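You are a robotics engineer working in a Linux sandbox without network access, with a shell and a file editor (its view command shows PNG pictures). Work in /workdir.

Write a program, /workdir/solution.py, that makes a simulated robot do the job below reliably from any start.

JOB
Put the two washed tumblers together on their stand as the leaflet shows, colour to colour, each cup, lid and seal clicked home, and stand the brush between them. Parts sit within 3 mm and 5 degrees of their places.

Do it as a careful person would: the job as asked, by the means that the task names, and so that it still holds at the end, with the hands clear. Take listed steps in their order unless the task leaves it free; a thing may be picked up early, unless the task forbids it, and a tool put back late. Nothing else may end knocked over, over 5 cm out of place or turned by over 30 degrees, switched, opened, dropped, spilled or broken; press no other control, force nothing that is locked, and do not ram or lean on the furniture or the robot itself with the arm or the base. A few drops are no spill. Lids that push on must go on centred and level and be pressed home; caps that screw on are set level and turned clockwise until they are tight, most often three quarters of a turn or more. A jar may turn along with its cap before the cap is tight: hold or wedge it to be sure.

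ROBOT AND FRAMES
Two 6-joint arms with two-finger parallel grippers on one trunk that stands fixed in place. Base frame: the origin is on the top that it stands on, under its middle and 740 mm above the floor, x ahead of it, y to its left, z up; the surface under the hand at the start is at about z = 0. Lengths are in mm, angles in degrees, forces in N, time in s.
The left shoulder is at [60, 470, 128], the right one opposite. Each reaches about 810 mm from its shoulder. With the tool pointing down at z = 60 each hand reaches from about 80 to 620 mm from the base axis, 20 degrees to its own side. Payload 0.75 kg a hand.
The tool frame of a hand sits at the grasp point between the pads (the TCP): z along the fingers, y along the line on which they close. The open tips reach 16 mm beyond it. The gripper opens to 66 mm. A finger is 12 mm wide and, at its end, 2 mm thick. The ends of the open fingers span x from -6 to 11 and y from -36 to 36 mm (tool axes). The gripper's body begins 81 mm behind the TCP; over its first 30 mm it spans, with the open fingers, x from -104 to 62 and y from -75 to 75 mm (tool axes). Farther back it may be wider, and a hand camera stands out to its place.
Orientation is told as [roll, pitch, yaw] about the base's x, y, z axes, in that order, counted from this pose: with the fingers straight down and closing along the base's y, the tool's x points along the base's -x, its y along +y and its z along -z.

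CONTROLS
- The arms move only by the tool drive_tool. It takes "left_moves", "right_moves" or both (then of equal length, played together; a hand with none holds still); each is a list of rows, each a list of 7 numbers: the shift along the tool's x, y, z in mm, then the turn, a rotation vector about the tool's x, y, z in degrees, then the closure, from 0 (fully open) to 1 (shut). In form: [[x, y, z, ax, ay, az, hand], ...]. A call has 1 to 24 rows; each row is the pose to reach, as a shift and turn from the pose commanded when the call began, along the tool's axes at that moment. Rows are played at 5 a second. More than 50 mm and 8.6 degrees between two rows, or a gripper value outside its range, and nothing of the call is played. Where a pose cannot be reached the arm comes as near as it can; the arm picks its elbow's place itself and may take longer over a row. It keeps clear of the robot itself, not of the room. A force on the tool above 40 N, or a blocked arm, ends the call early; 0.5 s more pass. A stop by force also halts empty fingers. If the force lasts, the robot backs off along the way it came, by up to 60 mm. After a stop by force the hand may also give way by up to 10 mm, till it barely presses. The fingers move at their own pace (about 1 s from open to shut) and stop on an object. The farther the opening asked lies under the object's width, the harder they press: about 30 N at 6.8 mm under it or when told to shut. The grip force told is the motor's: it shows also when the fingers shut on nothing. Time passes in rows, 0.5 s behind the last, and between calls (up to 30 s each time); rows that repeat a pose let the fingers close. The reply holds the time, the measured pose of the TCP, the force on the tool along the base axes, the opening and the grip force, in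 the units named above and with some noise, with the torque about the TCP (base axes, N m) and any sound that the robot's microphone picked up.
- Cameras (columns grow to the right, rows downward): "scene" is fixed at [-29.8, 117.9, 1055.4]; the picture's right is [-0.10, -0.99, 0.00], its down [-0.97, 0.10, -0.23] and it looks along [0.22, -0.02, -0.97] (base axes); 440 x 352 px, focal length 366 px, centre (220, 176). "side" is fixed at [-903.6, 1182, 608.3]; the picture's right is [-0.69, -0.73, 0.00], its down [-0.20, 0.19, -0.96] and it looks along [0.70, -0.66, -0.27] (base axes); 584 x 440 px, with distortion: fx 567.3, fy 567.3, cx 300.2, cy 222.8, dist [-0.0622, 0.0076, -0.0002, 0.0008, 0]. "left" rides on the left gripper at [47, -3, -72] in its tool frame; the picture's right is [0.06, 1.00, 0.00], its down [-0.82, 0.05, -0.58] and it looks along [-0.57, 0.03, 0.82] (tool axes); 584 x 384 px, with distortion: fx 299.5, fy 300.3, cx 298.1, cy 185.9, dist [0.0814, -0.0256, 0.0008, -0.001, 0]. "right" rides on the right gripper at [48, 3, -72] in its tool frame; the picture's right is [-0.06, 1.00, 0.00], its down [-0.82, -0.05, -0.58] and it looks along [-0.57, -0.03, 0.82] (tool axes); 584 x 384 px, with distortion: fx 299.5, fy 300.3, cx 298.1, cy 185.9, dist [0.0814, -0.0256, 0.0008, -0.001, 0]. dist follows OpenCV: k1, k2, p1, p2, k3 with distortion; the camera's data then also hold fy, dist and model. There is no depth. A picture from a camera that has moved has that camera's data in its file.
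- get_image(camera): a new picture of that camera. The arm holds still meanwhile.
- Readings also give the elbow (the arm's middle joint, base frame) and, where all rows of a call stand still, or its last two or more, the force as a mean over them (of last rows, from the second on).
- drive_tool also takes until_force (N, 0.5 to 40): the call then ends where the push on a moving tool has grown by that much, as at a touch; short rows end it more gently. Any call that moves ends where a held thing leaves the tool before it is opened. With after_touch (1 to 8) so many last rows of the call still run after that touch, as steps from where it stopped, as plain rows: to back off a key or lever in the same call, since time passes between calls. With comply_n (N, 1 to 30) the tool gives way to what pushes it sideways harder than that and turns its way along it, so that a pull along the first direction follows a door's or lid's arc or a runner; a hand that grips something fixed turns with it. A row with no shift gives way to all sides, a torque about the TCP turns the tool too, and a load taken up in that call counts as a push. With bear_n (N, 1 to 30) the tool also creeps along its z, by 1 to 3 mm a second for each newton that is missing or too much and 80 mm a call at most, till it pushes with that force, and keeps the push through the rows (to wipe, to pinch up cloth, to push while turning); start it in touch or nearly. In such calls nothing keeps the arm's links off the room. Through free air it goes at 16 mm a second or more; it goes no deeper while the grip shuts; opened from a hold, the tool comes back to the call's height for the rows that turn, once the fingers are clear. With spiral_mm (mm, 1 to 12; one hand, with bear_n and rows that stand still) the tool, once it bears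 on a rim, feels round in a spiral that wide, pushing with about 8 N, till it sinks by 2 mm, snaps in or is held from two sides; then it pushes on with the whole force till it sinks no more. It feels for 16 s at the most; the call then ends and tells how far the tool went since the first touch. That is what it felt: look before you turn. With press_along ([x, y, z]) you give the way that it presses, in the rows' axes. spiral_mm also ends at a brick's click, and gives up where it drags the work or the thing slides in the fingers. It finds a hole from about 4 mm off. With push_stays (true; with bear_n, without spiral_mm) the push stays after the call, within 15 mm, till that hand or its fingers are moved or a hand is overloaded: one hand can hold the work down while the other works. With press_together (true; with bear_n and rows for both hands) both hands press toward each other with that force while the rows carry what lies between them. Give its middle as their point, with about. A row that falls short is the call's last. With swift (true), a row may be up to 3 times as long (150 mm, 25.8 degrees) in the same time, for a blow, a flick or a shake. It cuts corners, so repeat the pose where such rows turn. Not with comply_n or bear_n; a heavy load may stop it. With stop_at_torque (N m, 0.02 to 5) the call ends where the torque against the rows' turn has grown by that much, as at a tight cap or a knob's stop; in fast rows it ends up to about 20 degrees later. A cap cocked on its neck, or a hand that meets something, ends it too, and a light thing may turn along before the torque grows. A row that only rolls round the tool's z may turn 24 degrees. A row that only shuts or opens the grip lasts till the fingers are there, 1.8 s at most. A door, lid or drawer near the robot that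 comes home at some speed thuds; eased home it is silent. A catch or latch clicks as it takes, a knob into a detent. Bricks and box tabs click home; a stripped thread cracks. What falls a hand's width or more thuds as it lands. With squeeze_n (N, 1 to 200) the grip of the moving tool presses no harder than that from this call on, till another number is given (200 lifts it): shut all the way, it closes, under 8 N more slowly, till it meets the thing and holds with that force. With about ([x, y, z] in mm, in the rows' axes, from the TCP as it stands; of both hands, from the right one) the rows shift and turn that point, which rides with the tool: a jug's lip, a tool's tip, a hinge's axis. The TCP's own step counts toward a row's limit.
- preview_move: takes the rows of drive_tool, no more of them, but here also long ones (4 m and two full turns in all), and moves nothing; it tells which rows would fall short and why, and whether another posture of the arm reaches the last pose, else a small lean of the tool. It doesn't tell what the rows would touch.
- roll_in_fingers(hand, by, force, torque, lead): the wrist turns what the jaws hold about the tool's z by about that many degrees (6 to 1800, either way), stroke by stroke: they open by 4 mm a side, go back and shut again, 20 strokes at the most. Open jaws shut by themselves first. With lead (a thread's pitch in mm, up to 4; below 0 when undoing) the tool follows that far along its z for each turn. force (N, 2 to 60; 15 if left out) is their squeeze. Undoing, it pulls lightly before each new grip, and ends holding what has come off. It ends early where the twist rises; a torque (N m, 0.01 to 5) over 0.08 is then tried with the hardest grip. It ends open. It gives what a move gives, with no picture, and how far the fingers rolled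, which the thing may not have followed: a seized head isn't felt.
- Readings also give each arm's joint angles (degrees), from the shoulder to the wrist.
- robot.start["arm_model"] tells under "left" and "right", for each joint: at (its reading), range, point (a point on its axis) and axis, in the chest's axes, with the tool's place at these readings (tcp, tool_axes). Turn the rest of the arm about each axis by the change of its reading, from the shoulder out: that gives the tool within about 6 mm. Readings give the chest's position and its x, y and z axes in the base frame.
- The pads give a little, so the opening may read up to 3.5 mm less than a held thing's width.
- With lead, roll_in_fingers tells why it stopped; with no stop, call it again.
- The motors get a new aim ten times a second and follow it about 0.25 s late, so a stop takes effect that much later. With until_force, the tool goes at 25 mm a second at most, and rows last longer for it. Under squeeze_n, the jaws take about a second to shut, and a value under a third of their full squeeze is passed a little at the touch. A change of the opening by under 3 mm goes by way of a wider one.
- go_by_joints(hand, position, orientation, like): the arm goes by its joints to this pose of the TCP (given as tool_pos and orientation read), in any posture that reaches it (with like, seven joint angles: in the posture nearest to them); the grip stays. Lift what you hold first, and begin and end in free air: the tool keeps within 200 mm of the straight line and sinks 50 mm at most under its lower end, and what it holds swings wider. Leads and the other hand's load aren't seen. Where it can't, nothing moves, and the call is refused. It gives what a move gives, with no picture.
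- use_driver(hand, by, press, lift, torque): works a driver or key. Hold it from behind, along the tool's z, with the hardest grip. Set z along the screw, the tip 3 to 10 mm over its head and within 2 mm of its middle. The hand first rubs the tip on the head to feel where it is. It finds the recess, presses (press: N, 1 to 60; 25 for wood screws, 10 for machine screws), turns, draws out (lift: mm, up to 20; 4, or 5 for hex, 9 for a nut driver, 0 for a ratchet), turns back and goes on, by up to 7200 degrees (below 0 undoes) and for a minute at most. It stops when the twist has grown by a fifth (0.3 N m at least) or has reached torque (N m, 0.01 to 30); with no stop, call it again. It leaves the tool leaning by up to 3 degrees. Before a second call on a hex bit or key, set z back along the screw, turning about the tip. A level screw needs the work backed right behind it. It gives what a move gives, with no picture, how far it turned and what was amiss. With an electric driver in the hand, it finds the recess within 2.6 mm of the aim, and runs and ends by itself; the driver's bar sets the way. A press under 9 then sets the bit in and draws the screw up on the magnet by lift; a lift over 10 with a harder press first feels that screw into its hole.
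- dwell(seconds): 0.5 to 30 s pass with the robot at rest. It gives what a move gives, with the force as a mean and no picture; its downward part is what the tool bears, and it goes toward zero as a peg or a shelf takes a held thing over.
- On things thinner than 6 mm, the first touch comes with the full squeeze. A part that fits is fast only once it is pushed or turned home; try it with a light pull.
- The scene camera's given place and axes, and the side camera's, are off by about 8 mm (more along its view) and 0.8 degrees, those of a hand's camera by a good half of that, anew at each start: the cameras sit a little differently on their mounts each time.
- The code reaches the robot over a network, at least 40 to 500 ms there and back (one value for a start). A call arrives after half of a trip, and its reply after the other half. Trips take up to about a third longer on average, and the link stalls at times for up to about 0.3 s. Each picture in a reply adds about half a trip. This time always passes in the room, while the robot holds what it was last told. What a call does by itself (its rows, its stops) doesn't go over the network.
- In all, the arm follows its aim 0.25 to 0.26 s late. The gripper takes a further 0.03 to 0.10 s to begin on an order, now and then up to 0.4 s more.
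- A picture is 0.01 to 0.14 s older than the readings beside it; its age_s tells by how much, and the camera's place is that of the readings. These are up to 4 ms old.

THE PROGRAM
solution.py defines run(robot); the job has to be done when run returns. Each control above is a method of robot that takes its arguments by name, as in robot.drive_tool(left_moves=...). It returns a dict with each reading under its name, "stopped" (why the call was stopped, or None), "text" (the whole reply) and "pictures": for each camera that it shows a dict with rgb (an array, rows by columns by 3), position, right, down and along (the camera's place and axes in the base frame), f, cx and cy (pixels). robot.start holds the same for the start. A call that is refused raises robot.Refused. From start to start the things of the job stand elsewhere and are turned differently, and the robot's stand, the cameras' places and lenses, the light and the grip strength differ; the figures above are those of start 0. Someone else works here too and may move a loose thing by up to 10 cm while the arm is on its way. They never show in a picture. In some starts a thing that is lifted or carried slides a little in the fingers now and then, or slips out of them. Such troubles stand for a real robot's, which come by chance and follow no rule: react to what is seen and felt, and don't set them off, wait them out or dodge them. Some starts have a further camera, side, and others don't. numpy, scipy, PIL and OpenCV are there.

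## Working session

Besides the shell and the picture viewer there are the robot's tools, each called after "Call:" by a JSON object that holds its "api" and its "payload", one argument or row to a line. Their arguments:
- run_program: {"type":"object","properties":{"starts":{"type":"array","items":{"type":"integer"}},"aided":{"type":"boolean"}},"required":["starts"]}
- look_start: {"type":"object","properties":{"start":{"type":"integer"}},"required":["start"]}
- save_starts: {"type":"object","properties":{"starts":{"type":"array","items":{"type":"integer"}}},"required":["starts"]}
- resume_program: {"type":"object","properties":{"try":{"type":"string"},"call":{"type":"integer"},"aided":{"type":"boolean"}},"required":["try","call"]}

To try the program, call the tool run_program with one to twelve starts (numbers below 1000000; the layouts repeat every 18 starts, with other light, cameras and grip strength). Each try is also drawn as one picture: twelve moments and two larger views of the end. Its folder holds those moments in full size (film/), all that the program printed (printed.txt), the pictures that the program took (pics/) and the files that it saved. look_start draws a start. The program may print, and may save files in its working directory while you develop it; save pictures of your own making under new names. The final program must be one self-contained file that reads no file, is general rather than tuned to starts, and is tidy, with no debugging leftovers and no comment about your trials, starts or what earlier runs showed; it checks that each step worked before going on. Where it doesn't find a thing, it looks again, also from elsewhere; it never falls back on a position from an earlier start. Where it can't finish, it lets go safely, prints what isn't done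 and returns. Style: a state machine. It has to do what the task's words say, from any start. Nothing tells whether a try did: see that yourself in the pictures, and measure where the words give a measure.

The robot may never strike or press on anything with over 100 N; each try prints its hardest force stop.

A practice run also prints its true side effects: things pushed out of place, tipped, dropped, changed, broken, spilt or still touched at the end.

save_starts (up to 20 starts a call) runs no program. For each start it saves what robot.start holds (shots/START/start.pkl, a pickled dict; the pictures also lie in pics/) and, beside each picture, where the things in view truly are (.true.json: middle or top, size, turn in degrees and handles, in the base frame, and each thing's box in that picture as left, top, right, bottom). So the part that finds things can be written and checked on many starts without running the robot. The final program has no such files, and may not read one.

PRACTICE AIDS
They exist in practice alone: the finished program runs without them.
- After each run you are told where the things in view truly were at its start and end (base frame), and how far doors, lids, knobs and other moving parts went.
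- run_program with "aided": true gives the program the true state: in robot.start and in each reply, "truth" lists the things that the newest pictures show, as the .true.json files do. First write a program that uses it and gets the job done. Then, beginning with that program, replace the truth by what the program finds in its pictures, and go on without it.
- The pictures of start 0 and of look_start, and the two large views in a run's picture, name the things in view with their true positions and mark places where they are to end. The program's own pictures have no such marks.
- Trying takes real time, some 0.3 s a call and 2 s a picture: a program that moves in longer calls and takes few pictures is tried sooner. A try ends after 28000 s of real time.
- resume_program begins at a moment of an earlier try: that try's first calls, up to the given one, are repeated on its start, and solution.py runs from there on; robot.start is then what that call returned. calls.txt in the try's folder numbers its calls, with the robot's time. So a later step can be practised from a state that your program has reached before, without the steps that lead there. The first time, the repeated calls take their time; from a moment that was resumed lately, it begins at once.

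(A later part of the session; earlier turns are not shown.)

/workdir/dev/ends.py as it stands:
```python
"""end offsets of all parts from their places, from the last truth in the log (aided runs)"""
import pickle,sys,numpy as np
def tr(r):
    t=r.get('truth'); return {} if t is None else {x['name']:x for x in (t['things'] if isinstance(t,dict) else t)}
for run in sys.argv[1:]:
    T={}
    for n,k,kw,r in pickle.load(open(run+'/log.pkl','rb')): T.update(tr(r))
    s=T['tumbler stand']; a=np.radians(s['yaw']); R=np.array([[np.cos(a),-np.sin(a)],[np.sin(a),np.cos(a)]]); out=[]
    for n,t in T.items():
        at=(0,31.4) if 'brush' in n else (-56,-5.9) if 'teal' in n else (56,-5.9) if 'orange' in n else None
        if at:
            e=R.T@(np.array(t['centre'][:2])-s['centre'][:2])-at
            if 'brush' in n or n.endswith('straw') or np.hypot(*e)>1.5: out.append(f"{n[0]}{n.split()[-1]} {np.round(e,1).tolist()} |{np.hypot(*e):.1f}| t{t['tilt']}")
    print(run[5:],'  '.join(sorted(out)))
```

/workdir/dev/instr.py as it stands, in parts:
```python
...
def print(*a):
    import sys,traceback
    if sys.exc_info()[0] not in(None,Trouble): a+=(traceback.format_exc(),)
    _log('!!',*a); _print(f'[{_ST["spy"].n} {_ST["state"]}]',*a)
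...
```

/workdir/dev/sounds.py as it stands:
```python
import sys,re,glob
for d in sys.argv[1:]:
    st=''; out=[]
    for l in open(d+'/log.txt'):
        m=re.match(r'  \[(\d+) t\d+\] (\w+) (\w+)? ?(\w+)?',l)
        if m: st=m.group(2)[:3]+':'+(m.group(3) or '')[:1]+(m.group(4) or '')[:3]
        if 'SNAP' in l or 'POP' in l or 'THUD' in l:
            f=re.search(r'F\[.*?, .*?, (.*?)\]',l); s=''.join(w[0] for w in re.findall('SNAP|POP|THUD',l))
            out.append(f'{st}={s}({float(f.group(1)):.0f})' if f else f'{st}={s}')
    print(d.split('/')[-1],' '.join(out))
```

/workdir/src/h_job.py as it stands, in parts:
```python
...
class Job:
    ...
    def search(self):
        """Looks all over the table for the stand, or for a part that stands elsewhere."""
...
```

```bash
cd /workdir && ls runs | tail -13 && cp -r src /tmp/src_v8b
python3 dev/ends.py runs/027_* ; python3 dev/sounds.py runs/027_*; grep -h "ADOPTED" runs/027_*/log.txt | cut -c1-150
```

```text
026_start64
027_start48
027_start50
027_start59
027_start61
027_start62
027_start65
027_start66
027_start67
027_start68
027_start69
027_start70
027_start71
027_start48 ostraw [-0.2, -0.0] |0.2| t0  sbrush [-0.4, -1.3] |1.4| t0  tstraw [-0.4, -1.2] |1.2| t0
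027_start50 olid [1806.2, -1349.9] |2254.9| t0  oseal [-150.9, 195.7] |247.1| t0  ostraw [-302.6, 311.8] |434.5| t90  sbrush [-0.5, -1.4] |1.5| t0  tboot [-0.7, -1.5] |1.7| t0  tlid [-0.7, -1.5] |1.7| t0  tseal [-0.7, -1.5] |1.7| t0  tstraw [-0.2, -0.7] |0.7| t0  ttumbler [-0.7, -1.5] |1.7| t0
027_start59 ostraw [74.0, -1.1] |74.0| t90  sbrush [-1.0, -1.4] |1.7| t0  tstraw [-2.0, -0.1] |2.0| t1
027_start61 oboot [-1.7, 0.7] |1.8| t0  olid [-1.7, 0.7] |1.8| t0  oseal [-1.7, 0.7] |1.8| t0  ostraw [-0.6, -0.2] |0.6| t0  otumbler [-1.7, 0.7] |1.8| t0  sbrush [-0.6, -0.4] |0.7| t0  tboot [-1.8, -0.1] |1.8| t0  tlid [-1.8, -0.1] |1.8| t0  tseal [-1.8, -0.1] |1.8| t0  tstraw [-2.8, -0.2] |2.8| t180  ttumbler [-1.8, -0.1] |1.8| t0
027_start62 ostraw [-1.4, -0.8] |1.6| t0  sbrush [-0.6, -0.0] |0.6| t0  tstraw [-0.4, -0.3] |0.5| t0
027_start65 oboot [1.3, -1.0] |1.6| t0  olid [1.3, -1.0] |1.6| t0  oseal [1.3, -1.0] |1.6| t0  ostraw [1.6, -2.0] |2.6| t0  otumbler [1.3, -1.0] |1.6| t0  sbrush [-0.1, -0.4] |0.4| t0  tboot [0.9, -1.3] |1.6| t0  tlid [0.9, -1.3] |1.6| t0  tseal [0.9, -1.3] |1.6| t0  tstraw [1.3, -2.2] |2.6| t0  ttumbler [0.9, -1.3] |1.6| t0
027_start66 ostraw [0.7, -1.1] |1.3| t0  sbrush [0.6, -1.4] |1.5| t0  tstraw [1.7, 0.7] |1.8| t0
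027_start67 ostraw [-1.9, 0.4] |2.0| t0  sbrush [0.2, -0.1] |0.2| t0  tboot [-1.7, -0.2] |1.7| t0  tlid [-1.7, -0.2] |1.7| t0  tseal [-1.7, -0.2] |1.7| t0  tstraw [-1.8, 0.8] |2.0| t0  ttumbler [-1.7, -0.2] |1.7| t0
027_start68 ostraw [0.1, -0.1] |0.2| t0  sbrush [0.4, -1.9] |1.9| t0  tstraw [-0.2, -0.7] |0.7| t0
027_start69 ostraw [0.8, -0.5] |1.0| t0  sbrush [0.4, -0.0] |0.4| t0  tstraw [0.3, 0.3] |0.5| t0
027_start70 ostraw [-0.4, 0.8] |0.8| t0  sbrush [0.6, 1.2] |1.4| t0  tstraw [1.4, 0.3] |1.4| t1
027_start71 ostraw [-0.8, 0.8] |1.1| t0  sbrush [-0.1, 0.6] |0.6| t0  tstraw [0.2, -0.1] |0.2| t0
027_start48 ins:tcup=S(10) ins:ocup=S(2) ins:tlid=SP(10) gra:tcup=S(11) car:olid=T(-1) ins:olid=S(13) ins:tsea=S(-0) ins:osea=S(3)
027_start50 ins:tcup=S(9) ins:ocup=S(1) car:tlid=T(-1) ins:tlid=SP(11) gra:tcup=S(4) ins:tsea=S(0)
027_start59 ins:tcup=S(4) ins:ocup=S(9) ins:tlid=SP(15) gra:tcup=S(4) ins:olid=S(7) ins:tsea=S(3) car:osea=T(-1) ins:osea=S(3)
027_start61 car:oboo=T(-1) ins:tcup=S(5) ins:ocup=S(7) ins:tlid=SP(12) gra:tcup=S(6) ins:olid=SP(10) gra:ocup=S(5) ins:tsea=S(3) ins:osea=SP(13) gra:ocup=S(8)
027_start62 ins:tcup=S(7) ins:ocup=S(0) ins:tlid=SP(12) tig:tcup=S(7) ins:olid=SP(9) gra:ocup=S(6) car:tsea=T(-1) ins:tsea=SP(6) gra:tcup=S(6) ins:osea=SP(10) gra:ocup=S(6)
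027_start65 car:oboo=T(-1) ins:tcup=S(4) ins:ocup=S(8) ins:tlid=SP(11) gra:tcup=S(4) ins:olid=SP(9) gra:ocup=S(3) ins:tsea=S(4) ins:osea=S(3)
027_start66 ins:tcup=S(6) ins:ocup=S(2) ins:tlid=SP(13) gra:tcup=S(5) car:olid=T(1) ins:olid=S(14) ins:tsea=S(7) car:osea=T(2) ins:osea=S(5)
027_start67 car:tboo=T(-1) ins:tcup=S(-2) ins:ocup=S(9) ins:tlid=SP(10) gra:tcup=S(2) ins:olid=SP(14) gra:ocup=S(6) ins:tsea=S(4) ins:osea=SP(12) gra:ocup=S(3) car:b=T(-0)
027_start68 car:oboo=T(-2) ins:tcup=S(6) ins:ocup=S(8) ins:tlid=SP(8) gra:tcup=S(7) ins:olid=SP(14) gra:ocup=S(2) car:tsea=T(-1) ins:tsea=S(4) ins:osea=S(4)
027_start69 ins:tcup=S(7) ins:ocup=S(4) ins:tlid=SP(11) gra:tcup=S(7) ins:olid=S(13) ins:tsea=SP(7) gra:tcup=S(6) ins:osea=S(5) car:ostr=T(0)
027_start70 ins:tcup=S(4) ins:ocup=S(1) ins:tlid=SP(12) gra:tcup=S(3) ins:olid=SP(10) gra:ocup=S(7) ins:tsea=SP(6) gra:tcup=S(6) ins:osea=S(10) car:ostr=T(-2)
027_start71 ins:tcup=S(4) ins:ocup=S(10) car:tlid=T(-1) ins:tlid=SP(15) gra:tcup=S(5) car:olid=T(-2) ins:olid=SP(14) gra:ocup=S(4) ins:tsea=S(4) car:osea=T(-0) ins:osea=S(5) car:tstr=T(0)
    ADOPTED orange lid at [ 438. -133.   11.] tilt 180 err [ 0. -0. -0.] true z11.0 t180
    ADOPTED brush at [322.  27.  11.] tilt 95 err [-0.  1. -1.] true z12.0 t95
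    ADOPTED teal boot at [439. -61.  39.] tilt 27 err [-0. -0.  1.] true z38.0 t27
    ADOPTED orange cup at [480. 123.  28.] tilt 87 err [-2.  0. -0.] true z28.0 t87
    ADOPTED orange cup at [146.  98.  27.] tilt 87 err [-2. -0.  0.] true z27.0 t87
    ADOPTED teal lid at [372. 226.  11.] tilt 0 err [-2.  0. -0.] true z11.0 t0
    ADOPTED orange boot at [215. 238.  15.] tilt 0 err [-4. -1.  0.] true z15.0 t0
    ADOPTED teal cup at [197.  71.  27.] tilt 87 err [-1. -2. -1.] true z28.0 t87
    ADOPTED orange cup at [423.   6.  53.] tilt 0 err [-2.  1. -0.] true z53.0 t0
    ADOPTED orange seal at [ 287. -285.   10.] tilt 0 err [ 2. -1. -0.] true z10.0 t0
    ADOPTED orange straw at [ 482. -119.    5.] tilt 90 err [1. 1. 1.] true z4.0 t90
    ADOPTED orange straw at [ 482. -118.    4.] tilt 90 err [1. 2. 0.] true z4.0 t90
    ADOPTED orange straw at [ 482. -119.    5.] tilt 90 err [0. 1. 1.] true z4.0 t90
    ADOPTED orange straw at [ 482. -118.    5.] tilt 90 err [0. 1. 1.] true z4.0 t90
    ADOPTED orange straw at [ 482. -118.    5.] tilt 90 err [1. 2. 1.] true z4.0 t90
    ADOPTED orange straw at [ 482. -118.    4.] tilt 90 err [1. 1. 0.] true z4.0 t90
    ADOPTED orange straw at [ 480. -119.    7.] tilt 90 err [-1.  1.  3.] true z4.0 t90
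    ADOPTED orange straw at [ 482. -118.    5.] tilt 90 err [1. 1. 1.] true z4.0 t90
    ADOPTED orange straw at [ 482. -118.    4.] tilt 90 err [1. 2. 0.] true z4.0 t90
    ADOPTED orange straw at [ 482. -118.    4.] tilt 90 err [1. 2. 0.] true z4.0 t90
    ADOPTED orange straw at [ 481. -118.    6.] tilt 90 err [-0.  1.  2.] true z4.0 t90
    ADOPTED teal boot at [ 246. -108.   26.] tilt 26 err [-0. -1.  0.] true z26.0 t25
    ADOPTED orange boot at [350. 305.  15.] tilt 180 err [ 0. -0.  0.] true z15.0 t180
    ADOPTED orange cup at [413. 117.  53.] tilt 0 err [-0.  0. -0.] true z53.0 t0
    ADOPTED teal lid at [295. -57. 130.] tilt 24 err [-1. -1.  1.] true z129.0 t27
    ADOPTED brush at [ 443. -286.   10.] tilt 102 err [ 218. -145.   -4.] true z14.0 t97
    ADOPTED brush at [ 226. -141.   14.] tilt 97 err [ 1. -0. -0.] true z14.0 t97
    ADOPTED teal boot at [ 435. -142.   34.] tilt 15 err [-1. -0.  0.] true z34.0 t15
    ADOPTED teal seal at [339. 249.   9.] tilt 0 err [-1.  1. -1.] true z10.0 t0
    ADOPTED orange seal at [ 320. -146.  144.] tilt 0 err [-1. -1.  0.] true z144.0 t0
    ADOPTED brush at [ 438. -311.    4.] tilt 90 err [ 2. -0. -1.] true z5.0 t90
    ADOPTED orange boot at [ 265. -110.   15.] tilt 0 err [-0. -1.  0.] true z15.0 t0
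    ADOPTED teal cup at [73. 74. 28.] tilt 87 err [-1. -3. -0.] true z28.0 t87
    ADOPTED teal lid at [ 376. -107.  129.] tilt 14 err [-1. -1.  1.] true z128.0 t14
    ADOPTED brush at [384.  56.  17.] tilt 90 err [-1. -0. -0.] true z17.0 t90
    ADOPTED orange lid at [ 422. -133.   18.] tilt 166 err [ 0.  0. -0.] true z18.0 t166
    ADOPTED orange seal at [ 363. -313.    9.] tilt 180 err [-0. -1. -1.] true z10.0 t180
    ADOPTED teal boot at [252. -61.  22.] tilt 16 err [-0. -0.  0.] true z22.0 t16
    ADOPTED orange cup at [ 326. -135.   94.] tilt 0 err [-0.  0. -1.] true z95.0 t0
    ADOPTED orange seal at [ 217. -247.    9.] tilt 0 err [ 1. -1. -1.] true z10.0 t0
    ADOPTED brush at [ 385. -230.    3.] tilt 91 err [ 0. -1. -2.] true z5.0 t90
    ADOPTED brush at [ 445. -466.    5.] tilt 91 err [ 1. -1.  0.] true z5.0 t90
    ADOPTED orange boot at [421.  -8.  35.] tilt 165 err [-1.  0.  1.] true z34.0 t165
    ADOPTED teal seal at [384. 131.  10.] tilt 180 err [-1.  1. -0.] true z10.0 t180
    ADOPTED orange cup at [441. 106.  53.] tilt 0 err [ 2. -1. -0.] true z53.0 t0
    ADOPTED orange seal at [ 360. -151.   26.] tilt 94 err [-1.  0.  0.] true z26.0 t90
    ADOPTED orange seal at [ 361. -151.   26.] tilt 90 err [-0. -0. -0.] true z26.0 t90
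    ADOPTED orange straw at [ 332. -365.    4.] tilt 90 err [-3. -1.  0.] true z4.0 t90
    ADOPTED teal boot at [318. -40.  35.] tilt 18 err [-0. -0.  0.] true z35.0 t18
    ADOPTED orange boot at [251.  25.  39.] tilt 0 err [-0.  1.  0.] true z39.0 t0
    ADOPTED orange lid at [156.  47.  12.] tilt 3 err [-0. -1. -0.] true z12.0 t3
    ADOPTED orange straw at [ 216. -296.   24.] tilt 103 err [ 0. -1. -1.] true z25.0 t103
    ADOPTED brush at [503. 245.  19.] tilt 90 err [199. 469.  10.] true z9.0 t94
    ADOPTED brush at [ 305. -224.    9.] tilt 93 err [ 1. -1. -0.] true z9.0 t94
    ADOPTED teal cup at [425.  73.  28.] tilt 87 err [ 0.  1. -0.] true z28.0 t87
    ADOPTED teal lid at [246. 174.  11.] tilt 0 err [ 1.  0. -0.] true z11.0 t0
    ADOPTED orange lid at [ 415. -225.   11.] tilt 180 err [-0. -1.  0.] true z11.0 t180
    ADOPTED orange seal at [ 425. -200.   10.] tilt 180 err [ 1. -1. -0.] true z10.0 t180
    ADOPTED teal straw at [ 282. -275.    4.] tilt 90 err [-1. -0.  0.] true z4.0 t90
```

```bash
cd /workdir && grep -n -A14 "DEVDROP orange straw" runs/027_start59/log.txt | cut -c1-220 | head -40; grep -n -B12 "no hand can take" runs/027_start69/log.txt | cut -c1-220; grep -n -B8 -A8 "no hand can take" runs/027_start61/log.txt | cut -c1-220; grep -n -B6 -A6 "cannot reach its goal" runs/027_start70/log.txt | cut -c1-220
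```

```text
522:  DEVDROP orange straw [ 409. -148.  250.] lean 49 tilt 7
523-!! carry (orange straw): dev drop
524-  [424 t700] recover orange straw 
525-  [424 t700] withdraw orange straw 
526-  [424 t700] choose orange straw 
527-  [424 t700] hunt orange straw 
528-    look 105 left 0.3s sta:75[-1,3,5] tboo:72[0,2,0] oboo:59[0,4,0] tcup:91[0,2,0] ocup:85[0,4,0] tlid:100[0,2,0] olid:100[0,4,1] tsea:81[0,2,0] osea:73[0,4,0] tstr:100[0,3,0] ostr:MISS[-79,-27,11] bru:100[2,3,0]
529-    HUNT 105 left 1s true [482, -123, 4] t90 | *[466, -111, 15] t90 s14 c1 | [468, -109, 14] t87p s11 c1 | [472, -112, 11] t88p s9 c1
530-    look 106 right 0.2s ostr:MISS[-79,-27,11]
531-    HUNT 106 right 1s true [482, -123, 4] t90 | *[466, -111, 15] t90 s14 c1 | [468, -109, 14] t87p s11 c1 | [472, -112, 11] t88p s9 c1
532-    look 107 left 0.3s sta:78[-1,3,5] tboo:71[0,2,0] oboo:81[0,4,0] ocup:95[0,4,0] olid:97[0,4,1] osea:71[0,4,0] ostr:MISS[-16,12,11]
533-    HUNT 107 left 2s true [482, -123, 4] t90 | *[481, -117, 6] t90 s49 c2 | [481, -116, 6] t90 s45 c2 | [482, -118, 5] t90p s41 c2
534-    look 108 right 0.3s sta:79[-1,3,5] oboo:88[0,4,0] ocup:94[0,4,0] olid:93[0,4,1] ostr:MISS[-1,6,2]
535-    HUNT 108 right 3s true [482, -123, 4] t90 | *[482, -118, 5] t90 s95 c3 | [482, -118, 5] t90 s93 c3 | [482, -119, 4] t90p s82 c3
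536-    HUNT 109 right 0s true [482, -123, 4] t90 | *[482, -118, 5] t90 s95 c3 | [482, -118, 5] t90 s93 c3 | [482, -119, 4] t90p s82 c3
417-    look 92 right 0.3s sta:86[1,-5,5] tboo:76[0,-5,0] oboo:71[1,-5,0] tcup:88[0,-5,0] ocup:82[1,-5,-1] tlid:97[0,-5,0] olid:MISS[1,-5,0] tsea:MISS[0,-4,0] osea:MISS[0,-4,1]
418-    HUNT 92 right 8s true [360, -146, 26] t90 | [401, -107, 0] t67p s4 c1 X | [355, -84, 13] t90 s2 c1 X | [410, -103, 13] t112p s1 c1 X
419-    look 93 right 0.3s sta:82[1,-5,5] tboo:85[0,-5,0] oboo:69[1,-5,0] tcup:73[0,-5,0] ocup:84[1,-5,-1] tlid:94[0,-5,0] olid:MISS[1,-6,0] tsea:74[0,-5,0] osea:MISS[0,-4,1] ostr:94[-2,-7,0] bru:94[-3,-7,0]
420-    HUNT 93 right 8s true [360, -146, 26] t90 | [401, -107, 0] t67p s4 c1 X | [355, -84, 13] t90 s2 c1 X | [410, -103, 13] t112p s1 c1 X
421-    look 94 right 0.3s sta:88[1,-5,5] tboo:68[0,-5,0] oboo:71[1,-5,0] tcup:83[0,-5,0] tlid:78[0,-5,0] olid:MISS[1,-6,0] osea:MISS[0,-4,1] ostr:94[-2,-7,0]
422-    HUNT 94 right 8s true [360, -146, 26] t90 | [357, -80, 13] t90 s10 c2 X | [401, -107, 0] t67p s4 c1 X | [355, -84, 13] t90 s2 c1 X
423-    look 95 right 0.3s sta:79[1,-5,5] tboo:59[0,-5,0] tcup:78[0,-5,0] tlid:98[0,-5,0] olid:MISS[1,-6,0] tsea:72[0,-5,0] osea:MISS[0,-4,1] tstr:97[-4,-7,0] ostr:100[-2,-7,0] bru:91[-3,-7,0]
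424-    HUNT 95 right 8s true [360, -146, 26] t90 | [357, -80, 13] t90 s10 c2 X | [401, -107, 0] t67p s4 c1 X | [355, -84, 13] t90 s2 c1 X
425-    look 96 right 0.2s sta:78[1,-5,5] tboo:79[0,-5,0] oboo:74[1,-5,0] olid:MISS[1,-6,0] osea:MISS[0,-4,1]
426-    HUNT 96 right 7s true [360, -146, 26] t90 | *[360, -151, 26] t93p s11 c2 | [357, -80, 13] t90 s10 c2 X | [401, -107, 0] t67p s4 c1 X
427-    ADOPTED orange seal at [ 360. -151.   26.] tilt 94 err [-1.  0.  0.] true z26.0 t90
428-  [350 t606] prepare orange seal 
429:!! prepare (orange seal): no hand can take it to its place
637-    look 125 right 0.3s sta:95[0,-1,5] oboo:94[-1,-2,0] bru:MISS[204,-77,12]
638-    HUNT 125 right 2s true [225, -140, 14] t97 | *[435, -294, 18] t90 s28 c2 | [437, -290, 16] t96p s24 c2 | [444, -71, 15] t90 s5 c2
639-    look 126 right 0.2s bru:MISS[210,-154,4]
640-    HUNT 126 right 2s true [225, -140, 14] t97 | *[437, -289, 16] t96p s28 c3 | [444, -71, 15] t90 s7 c2 | [444, -64, 15] t89 s4 c2
641-    HUNT 127 right 0s true [225, -140, 14] t97 | *[437, -289, 16] t96p s28 c3 | [444, -71, 15] t90 s7 c2 | [444, -64, 15] t89 s4 c2
642-    HUNT 128 right 0s true [225, -140, 14] t97 | *[437, -289, 16] t96p s28 c3 | [444, -71, 15] t90 s7 c2 | [444, -64, 15] t89 s4 c2
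643-    ADOPTED brush at [ 443. -286.   10.] tilt 102 err [ 218. -145.   -4.] true z14.0 t97
644-  [517 t908] prepare brush 
645:!! prepare (brush): no hand can take it to its place
646-  [517 t908] recover brush 
647-  [517 t908] withdraw brush 
648-  [517 t908] choose brush 
649-  [517 t908] hunt brush 
650-    look 129 left 0.2s sta:88[0,-1,5] tboo:84[0,-2,0] bru:MISS[218,-146,-4]
651-    HUNT 129 left 1s true [225, -140, 14] t97 | *[440, -214, 15] t90 s15 c1 | [439, -275, 14] t89 s9 c1 X | [330, -120, 99] t0 s0 c0
652-    look 130 right 0.2s bru:MISS[218,-146,-4]
653-    HUNT 130 right 1s true [225, -140, 14] t97 | [440, -281, 13] t90 s28 c2 X | [330, -120, 99] t0 s0 c0 | [437, -169, 14] t90 s-10 c1
154-      #122 t230 l z127.2 F[0.1, -0.1, 0.9] w66.0 true [332, 192, 53] t0  
155-      #123 t232 l z101.8 F[-0.1, 0.7, 0.7] w66.0 true [332, 192, 53] t0  
156-      #124 t233 l z101.0 F[0.2, -0.9, 5.7] w57.4 true [332, 192, 53] t0  
157-  [124 t233] lift teal cup pad off [-0.41  0.41 -0.1 ]
158-      #125 t235 l z134.7 F[-0.1, -0.1, -2.8] w57.4 true [332, 192, 86] t0  
159-  [125 t235] carry teal cup 
160:!! carry (teal cup): the left hand cannot reach its goal
161-  [128 t248] recover teal cup 
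162-  [128 t248] withdraw teal cup 
163-  [129 t248] carry teal cup 
164-  [130 t249] aim teal cup 
165-    look 38 right 0.3s sta:85[-6,-1,5] tboo:87[-6,-1,0] oboo:95[-7,-1,0] tcup:88[-7,-2,0] olid:77[-6,-1,0] osea:93[-6,-2,-1]
166-    look 39 left 0.3s tcup:83[-6,-1,0] osea:96[-6,-2,-1] ostr:100[-6,-1,0]
```

```bash
cd /workdir && for r in runs/027_*; do grep -B1 "ADOPTED" $r/log.txt | grep -v "^--" | paste - - | python3 -c "
import sys,re
for l in sys.stdin:
    m=re.search(r'\*\[[^|]*',l); a=re.search(r'ADOPTED (.*?) at.*err (\[.*?\])',l)
    if a: print('$r'[9:],a.group(1),m.group(0).split('ADOPTED')[0].strip() if m else None,a.group(2))
"; done | uniq | awk '!s[$1$2$3]++ || /brush/'; grep -n "approach teal straw" runs/027_start61/log.txt; grep -h "approach .*straw\|approach brush" runs/02[4-7]_*/log.txt | awk '{for(i=1;i<=NF;i++) if($i=="cost") print $(i+1)}' | sort -n | uniq -c
```

```text
start48 orange lid *[438, -132, 11] t180 s110 c4 [ 0. -0. -0.]
start48 brush *[322, 27, 11] t95p s125 c4 [-0.  1. -1.]
start50 teal boot *[440, -61, 39] t27p s146 c4 [-0. -0.  1.]
start50 orange cup *[481, 123, 28] t87 s205 c5 [-2.  0. -0.]
start50 teal lid *[372, 226, 11] t0 s120 c4 [-2.  0. -0.]
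start59 orange boot *[215, 238, 15] t0 s96 c2 [-4. -1.  0.]
start59 teal cup *[197, 71, 28] t87 s86 c3 [-1. -2. -1.]
start59 orange cup *[424, 6, 52] t0 s218 c4 [-2.  1. -0.]
start59 orange seal *[287, -286, 10] t0 s70 c3 [ 2. -1. -0.]
start59 orange straw *[482, -118, 5] t90 s95 c3 [1. 1. 1.]
start61 teal boot *[246, -108, 26] t25p s147 c3 [-0. -1.  0.]
start61 orange boot *[350, 305, 15] t180 s52 c2 [ 0. -0.  0.]
start61 orange cup *[413, 117, 53] t0 s231 c4 [-0.  0. -0.]
start61 teal lid *[296, -57, 129] t27p s82 c3 [-1. -1.  1.]
start61 brush *[437, -289, 16] t96p s28 c3 [ 218. -145.   -4.]
start61 brush *[225, -140, 15] t97p s110 c5 [ 1. -0. -0.]
start62 teal boot *[435, -142, 35] t15p s188 c4 [-1. -0.  0.]
start62 teal seal *[338, 249, 9] t0 s55 c3 [-1.  1. -1.]
start62 orange seal *[320, -146, 144] t0p s111 c5 [-1. -1.  0.]
start62 brush *[438, -312, 5] t90 s180 c5 [ 2. -0. -1.]
start65 orange boot *[265, -110, 15] t0 s229 c4 [-0. -1.  0.]
start65 teal cup *[73, 75, 28] t87 s114 c3 [-1. -3. -0.]
start65 teal lid *[376, -107, 129] t14p s108 c4 [-1. -1.  1.]
start65 brush *[384, 56, 17] t90 s173 c4 [-1. -0. -0.]
start66 orange lid *[422, -133, 18] t166p s102 c4 [ 0.  0. -0.]
start66 orange seal *[363, -313, 9] t180 s78 c4 [-0. -1. -1.]
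start67 teal boot *[252, -61, 22] t16p s136 c3 [-0. -0.  0.]
start67 orange cup *[326, -135, 94] t0p s133 c3 [-0.  0. -1.]
start67 orange seal *[217, -247, 9] t0 s61 c3 [ 1. -1. -1.]
start67 brush *[385, -230, 4] t90 s68 c3 [ 0. -1. -2.]
start67 brush *[445, -466, 5] t91 s209 c11 [ 1. -1.  0.]
start68 orange boot *[421, -8, 35] t165p s94 c5 [-1.  0.  1.]
start68 teal seal *[384, 131, 9] t180 s79 c4 [-1.  1. -0.]
start69 orange cup *[441, 106, 53] t0 s186 c4 [ 2. -1. -0.]
start69 orange seal *[360, -151, 26] t93p s11 c2 [-1.  0.  0.]
start69 orange straw *[332, -365, 4] t90p s85 c3 [-3. -1.  0.]
start70 teal boot *[318, -41, 35] t18p s210 c4 [-0. -0.  0.]
start70 orange boot *[251, 25, 39] t0p s225 c4 [-0.  1.  0.]
start70 orange lid *[156, 48, 12] t3p s104 c4 [-0. -1. -0.]
start70 orange straw *[216, -296, 24] t103p s170 c5 [ 0. -1. -1.]
start70 brush *[504, 245, 19] t89 s32 c4 [199. 469.  10.]
start70 brush *[305, -225, 9] t93 s39 c2 [ 1. -1. -0.]
start71 teal cup *[425, 73, 28] t87 s180 c4 [ 0.  1. -0.]
start71 teal lid *[246, 174, 11] t0 s79 c2 [ 1.  0. -0.]
start71 orange lid *[415, -225, 11] t180 s166 c5 [-0. -1.  0.]
start71 orange seal *[425, -200, 9] t180 s79 c4 [ 1. -1. -0.]
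start71 teal straw *[281, -275, 5] t90 s121 c4 [-1. -0.  0.]
504:  [400 t712] approach teal straw right lean -80 tips 150 cost 21 spot None
545:  [436 t766] approach teal straw right lean 40 tips 150 cost -1 spot None
     16 -2
     22 -1
      5 -0
      4 0
      5 1
      1 2
      4 5
     35 6
     39 7
     35 8
     19 9
     11 10
      2 11
      6 12
      5 13
      4 14
      4 16
      1 17
      2 18
      1 20
      1 21
      1 26
```

```bash
cd /workdir && cat src/d_estimate.py | sed -n 95,298p
```

```text
        drifting = self.error_index[:6]
        self.belief.cov[drifting, drifting] += (1 - share) * .02 ** 2


class Thing(Node):
    """Something in the scene.

    It is known once found, missed when not where it was, fast when it cannot shift on its parent,
    and stray when it has fallen and may lie anyhow.
    """

    def __init__(self, belief, kind, colour, shape):
        super().__init__(belief)
        self.kind, self.colour, self.shape = kind, colour, shape
        self.name = f'{colour} {kind}'.strip()
        self.known = self.missed = self.fast = self.stray = False
        self.pivot = pose(shape.middle)

    def put(self, parent, frame, sigma, pivot=None):
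        """Starts the estimate afresh. Deviations are told about the pivot, along its axes."""
        self.parent, self.local = parent, inverse(parent.frame()) @ frame if parent else frame
        self.pivot = inverse(frame) @ (pose(apply(frame, self.shape.middle)) if pivot is None else pivot)
        self.known, self.missed, self.fast, self.stray = True, False, False, self.stray and parent is None
        self.fade(0)
        self.loosen(self.spread(sigma))

    def spread(self, sigma):
        return self.doubt(sigma, self.frame() @ self.pivot)

    def lost(self):
        return not self.known or self.missed and self.parent is None

    def middle(self):
        return apply(self.frame(), self.shape.middle)

    def loose(self):
        return self.parent is None and self.kind != 'stand'

    def held(self):
        return self.parent is not None and self.parent.kind == 'fingers'

    def rests_on(self, other):
        return self.parent is other or isinstance(self.parent, Thing) and self.parent.rests_on(other)


class View:
    """What a camera at some pose can see: hands are masked out, things hide each other."""

    def __init__(self, lens, camera, blocks, things):
        self.lens, self.camera = lens, camera
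        self.mask = np.zeros(lens.size[::-1], np.uint8)
        for block in blocks:
            lens.cover(self.mask, apply(inverse(camera), block), 4)
        cv2.rectangle(self.mask, (0, 0), tuple(int(n) - 1 for n in lens.size), 1, 6)
        self.placed = [(thing, thing.frame()) for thing in things]

    def open_to_view(self, thing, frame, points):
        """Which points of the thing are in the picture and unhidden, and which are not hidden by itself."""
        eye = self.camera[:3, 3]
        seen = apply(inverse(self.camera) @ frame, points)
        local_eye = apply(inverse(frame), eye)
        free = ~np.any([piece.hides(points, local_eye) for piece in thing.shape.pieces], 0)
        shown = free & (seen[:, 2] > 20) & (self.lens.lookup(self.mask[None], 0, self.lens.project(seen)) == 0)
        for other, at in self.placed:
            if other is not thing and shown.any():
                middle = apply(at, other.shape.middle) - eye
                sight = unit(apply(frame, points) - eye)
                near = shown & (np.linalg.norm(np.cross(sight, middle), axis=1) < other.shape.reach)
                if near.any():
                    there, its_eye = apply(inverse(at) @ frame, points[near]), apply(inverse(at), eye)
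                    shown[near] = ~np.any([piece.hides(there, its_eye) for piece in other.shape.pieces], 0)
        return shown, free

    def edges(self, thing, frame):
        """The thing's edge points that show, their tangents and outward directions, and their share of its outline."""
        points, tangents, outward = thing.shape.edges(apply(inverse(frame), self.camera[:3, 3]))
        shown, free = self.open_to_view(thing, frame, points + .4 * outward)
        return points[shown], tangents[shown], outward[shown], shown.sum() / max(free.sum(), 1)

    def patches(self, thing, frame):
        points, paints, areas = thing.shape.patches(apply(inverse(frame), self.camera[:3, 3]))
        shown = self.open_to_view(thing, frame, points)[0] if len(points) else []
        return points[shown], paints[shown], areas[shown]


class Fit:
    """Fits a thing's edges to a picture, from a guess with a covariance, and scores the result."""

    def __init__(self, picture, view, thing, frame, cov):
        self.picture, self.view, self.thing, self.frame = picture, view, thing, frame
        self.step, self.information, self.evidence = np.zeros(6), np.zeros((6, 6)), np.zeros(6)
        self.relative = inverse(view.camera) @ frame
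        self.scale = picture.lens.focal[0] / max(apply(self.relative, thing.shape.middle)[2], 50)
        error = adjoint(pose(thing.shape.middle)) * np.repeat([.15 + .35 / self.scale, .15], 3)
        self.noise = error @ error.T            # what a picture is off by, however well it is fitted
        self.cov = cov + self.noise
        self.edge = self.paint = self.score = 0.
        self.paints_seen, self.propped = 0, False
        self.sample()

    def result(self):
        return self.frame @ step_pose(self.step)

    def sample(self):
        self.points, self.tangents, self.outward, self.shown = self.view.edges(self.thing, self.result())
        self.usable = len(self.points) >= 12

    def pixels(self, points):
        return self.picture.lens.project(apply(self.relative @ step_pose(self.step), points))

    def outline(self):
        pixels = self.pixels(self.points)
        return pixels, unit(self.pixels(self.points + .5 * self.tangents) - pixels)[:, ::-1] * [1, -1]

    def jacobian(self, points, directions):
        """How far the points move along picture directions, per step of the thing."""
        relative = self.relative @ step_pose(self.step)
        seen = apply(relative, points)
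        pull = np.c_[directions, -(directions * seen[:, :2]).sum(1) / seen[:, 2]]
        pull = (pull * self.picture.lens.focal[0] / seen[:, 2:]) @ relative[:3, :3]
        return np.c_[pull, np.radians(np.cross(points, pull))]

    def search(self, effort=1.):
        """Tries poses drawn from the covariance, ever closer round the best; returns that one's merit."""
        picture, lookup = self.picture, self.picture.lens.lookup
        few = slice(None, None, len(self.points) // 60 + 1)
        pixels, normals = (x[few] for x in self.outline())
        layers = np.round(np.arctan2(normals[:, 1], normals[:, 0]) / np.pi * picture.DIRECTIONS).astype(int)
        patches, paints, areas = self.view.patches(self.thing, self.result())
        some = slice(None, None, len(patches) // 30 + 1)
        points = np.vstack([self.points[few], patches[some]])
        values, vectors = np.linalg.eigh(self.cov)
        root = vectors * np.sqrt(np.maximum(values, 0))
        motion = self.jacobian(np.repeat(points, 2, 0), np.tile(np.eye(2), (len(points), 1))) @ root
        _, sizes, modes = np.linalg.svd(motion / np.sqrt(len(points)), full_matrices=False)
        if sizes[0] < 1.2:
            return 1.
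        motion, start = (motion @ modes.T).T.astype(np.float32), self.pixels(points).astype(np.float32)
        count = int(np.clip(effort * 20 * np.prod(1 + sizes / 2.5), 150, 6000 * effort))
        random, best = np.random.default_rng(0), np.zeros((1, 6))
        for level, spread in ((1, 1.4), (1, np.minimum(3.5 / sizes, .7)), (0, np.minimum(2 / sizes, .5)),
                              (0, np.minimum(1 / sizes, .3))):
            tries = np.vstack([best, best[np.arange(count) % len(best)] + random.normal(size=(count, 6)) * spread])
            moved = start + (tries.astype(np.float32) @ motion).reshape(len(tries), -1, 2)
            merit = lookup(picture.edges[level], layers % picture.DIRECTIONS, moved[:, :len(pixels)]).mean(1)
            if len(patches):
                share = lookup(picture.paints, paints[some], moved[:, len(pixels):]) @ areas[some] / areas[some].sum()
                merit = merit * (.1 + share)
            merit = merit * np.exp(-.015 * (tries ** 2).sum(1))
            best, count = tries[np.argsort(-merit)[:count // 60 + 2]], max(count // 2, 150)
        self.step = self.step + root @ modes.T @ best[0]
        self.sample()
        return merit.max()

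    def refine(self):
        """Draws the outline onto the nearest edges.

        Shading makes a thing look thicker or thinner, so its girth at either end is fitted along with its pose.
        """
        blur, swell = np.hypot(.2, .12 * self.scale), np.zeros(2)
        for reach in (7, 5, 4, 3, 2, 2, 1.5):
            if reach in (4, 1.5):
                self.sample()
            if not self.usable:
                return self
            pixels, normals = self.outline()
            along = np.clip(self.points[:, 2:] / self.thing.shape.height, 0, 1)
            girth = np.sign(((self.pixels(self.points + .3 * self.outward) - pixels) * normals).sum(1, keepdims=True))
            girth = girth * np.c_[along, 1 - along] * blur * self.thing.shape.girth_doubt
            bias = np.clip(girth @ swell, -3 * blur, 3 * blur)
            offsets, found = self.picture.nearest_edges(pixels + normals * bias[:, None], normals, reach)
            jacobian = self.jacobian(self.points, normals)
            weights = found / (1 + (offsets / (blur + .15 * reach)) ** 2) ** 2 / blur ** 2 * 20 / (len(pixels) + 20)
            to_swell = np.linalg.solve(np.eye(2) + girth.T * weights @ girth, girth.T * weights)
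            weighted = jacobian.T * weights - jacobian.T * weights @ girth @ to_swell
            wanted = offsets + bias + jacobian @ self.step
            self.information, self.evidence = weighted @ jacobian, weighted @ wanted
            self.step = self.cov @ np.linalg.solve(np.eye(6) + self.information @ self.cov, self.evidence)
            swell = to_swell @ (wanted - jacobian @ self.step)
        self.edge = np.mean(found & (np.abs(offsets) < .55 + 1.2 * blur))
        points, paints, areas = self.view.patches(self.thing, self.result())
        match = self.picture.lens.lookup(self.picture.paints, paints, self.pixels(points))
        self.paint = match @ areas / areas.sum() if len(points) > 3 else 1.
        self.paints_seen = np.sum(np.bincount(paints, match) > 2.5)
        clearest = max if self.thing.kind == 'brush' else min       # either end of the bristles will do
        astray = self.thing.parent is None and clearest(self.ends(), default=1) < .2
        self.score = 0. if astray else self.edge * min(1., self.paint / .75)
        return self

    def ends(self):
        """For each end of a rod that shows, how clearly the paint stops there."""
        eye = inverse(self.relative @ step_pose(self.step))[:3, 3]
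        for paint, height, way in self.thing.shape.ends:
            points = np.outer(height + way * np.array([-13, -10, -7, 6, 9, 12]), UP)
            if self.view.open_to_view(self.thing, self.result(), points + 9 * unit(eye - points))[0].all():
                share = self.picture.lens.lookup(self.picture.paints, PAINTS.index(paint), self.pixels(points))
                yield share[:3].mean() - share[3:].mean()

    def solve(self):
        """The fit from the best of a search; or from the guess itself, if a strong edge near by misled the search."""
        direct = copy.copy(self)
        if self.usable:
            self.search()
        return self if self.refine().score > .7 else max(self, direct.refine(), key=lambda fit: fit.score)
```

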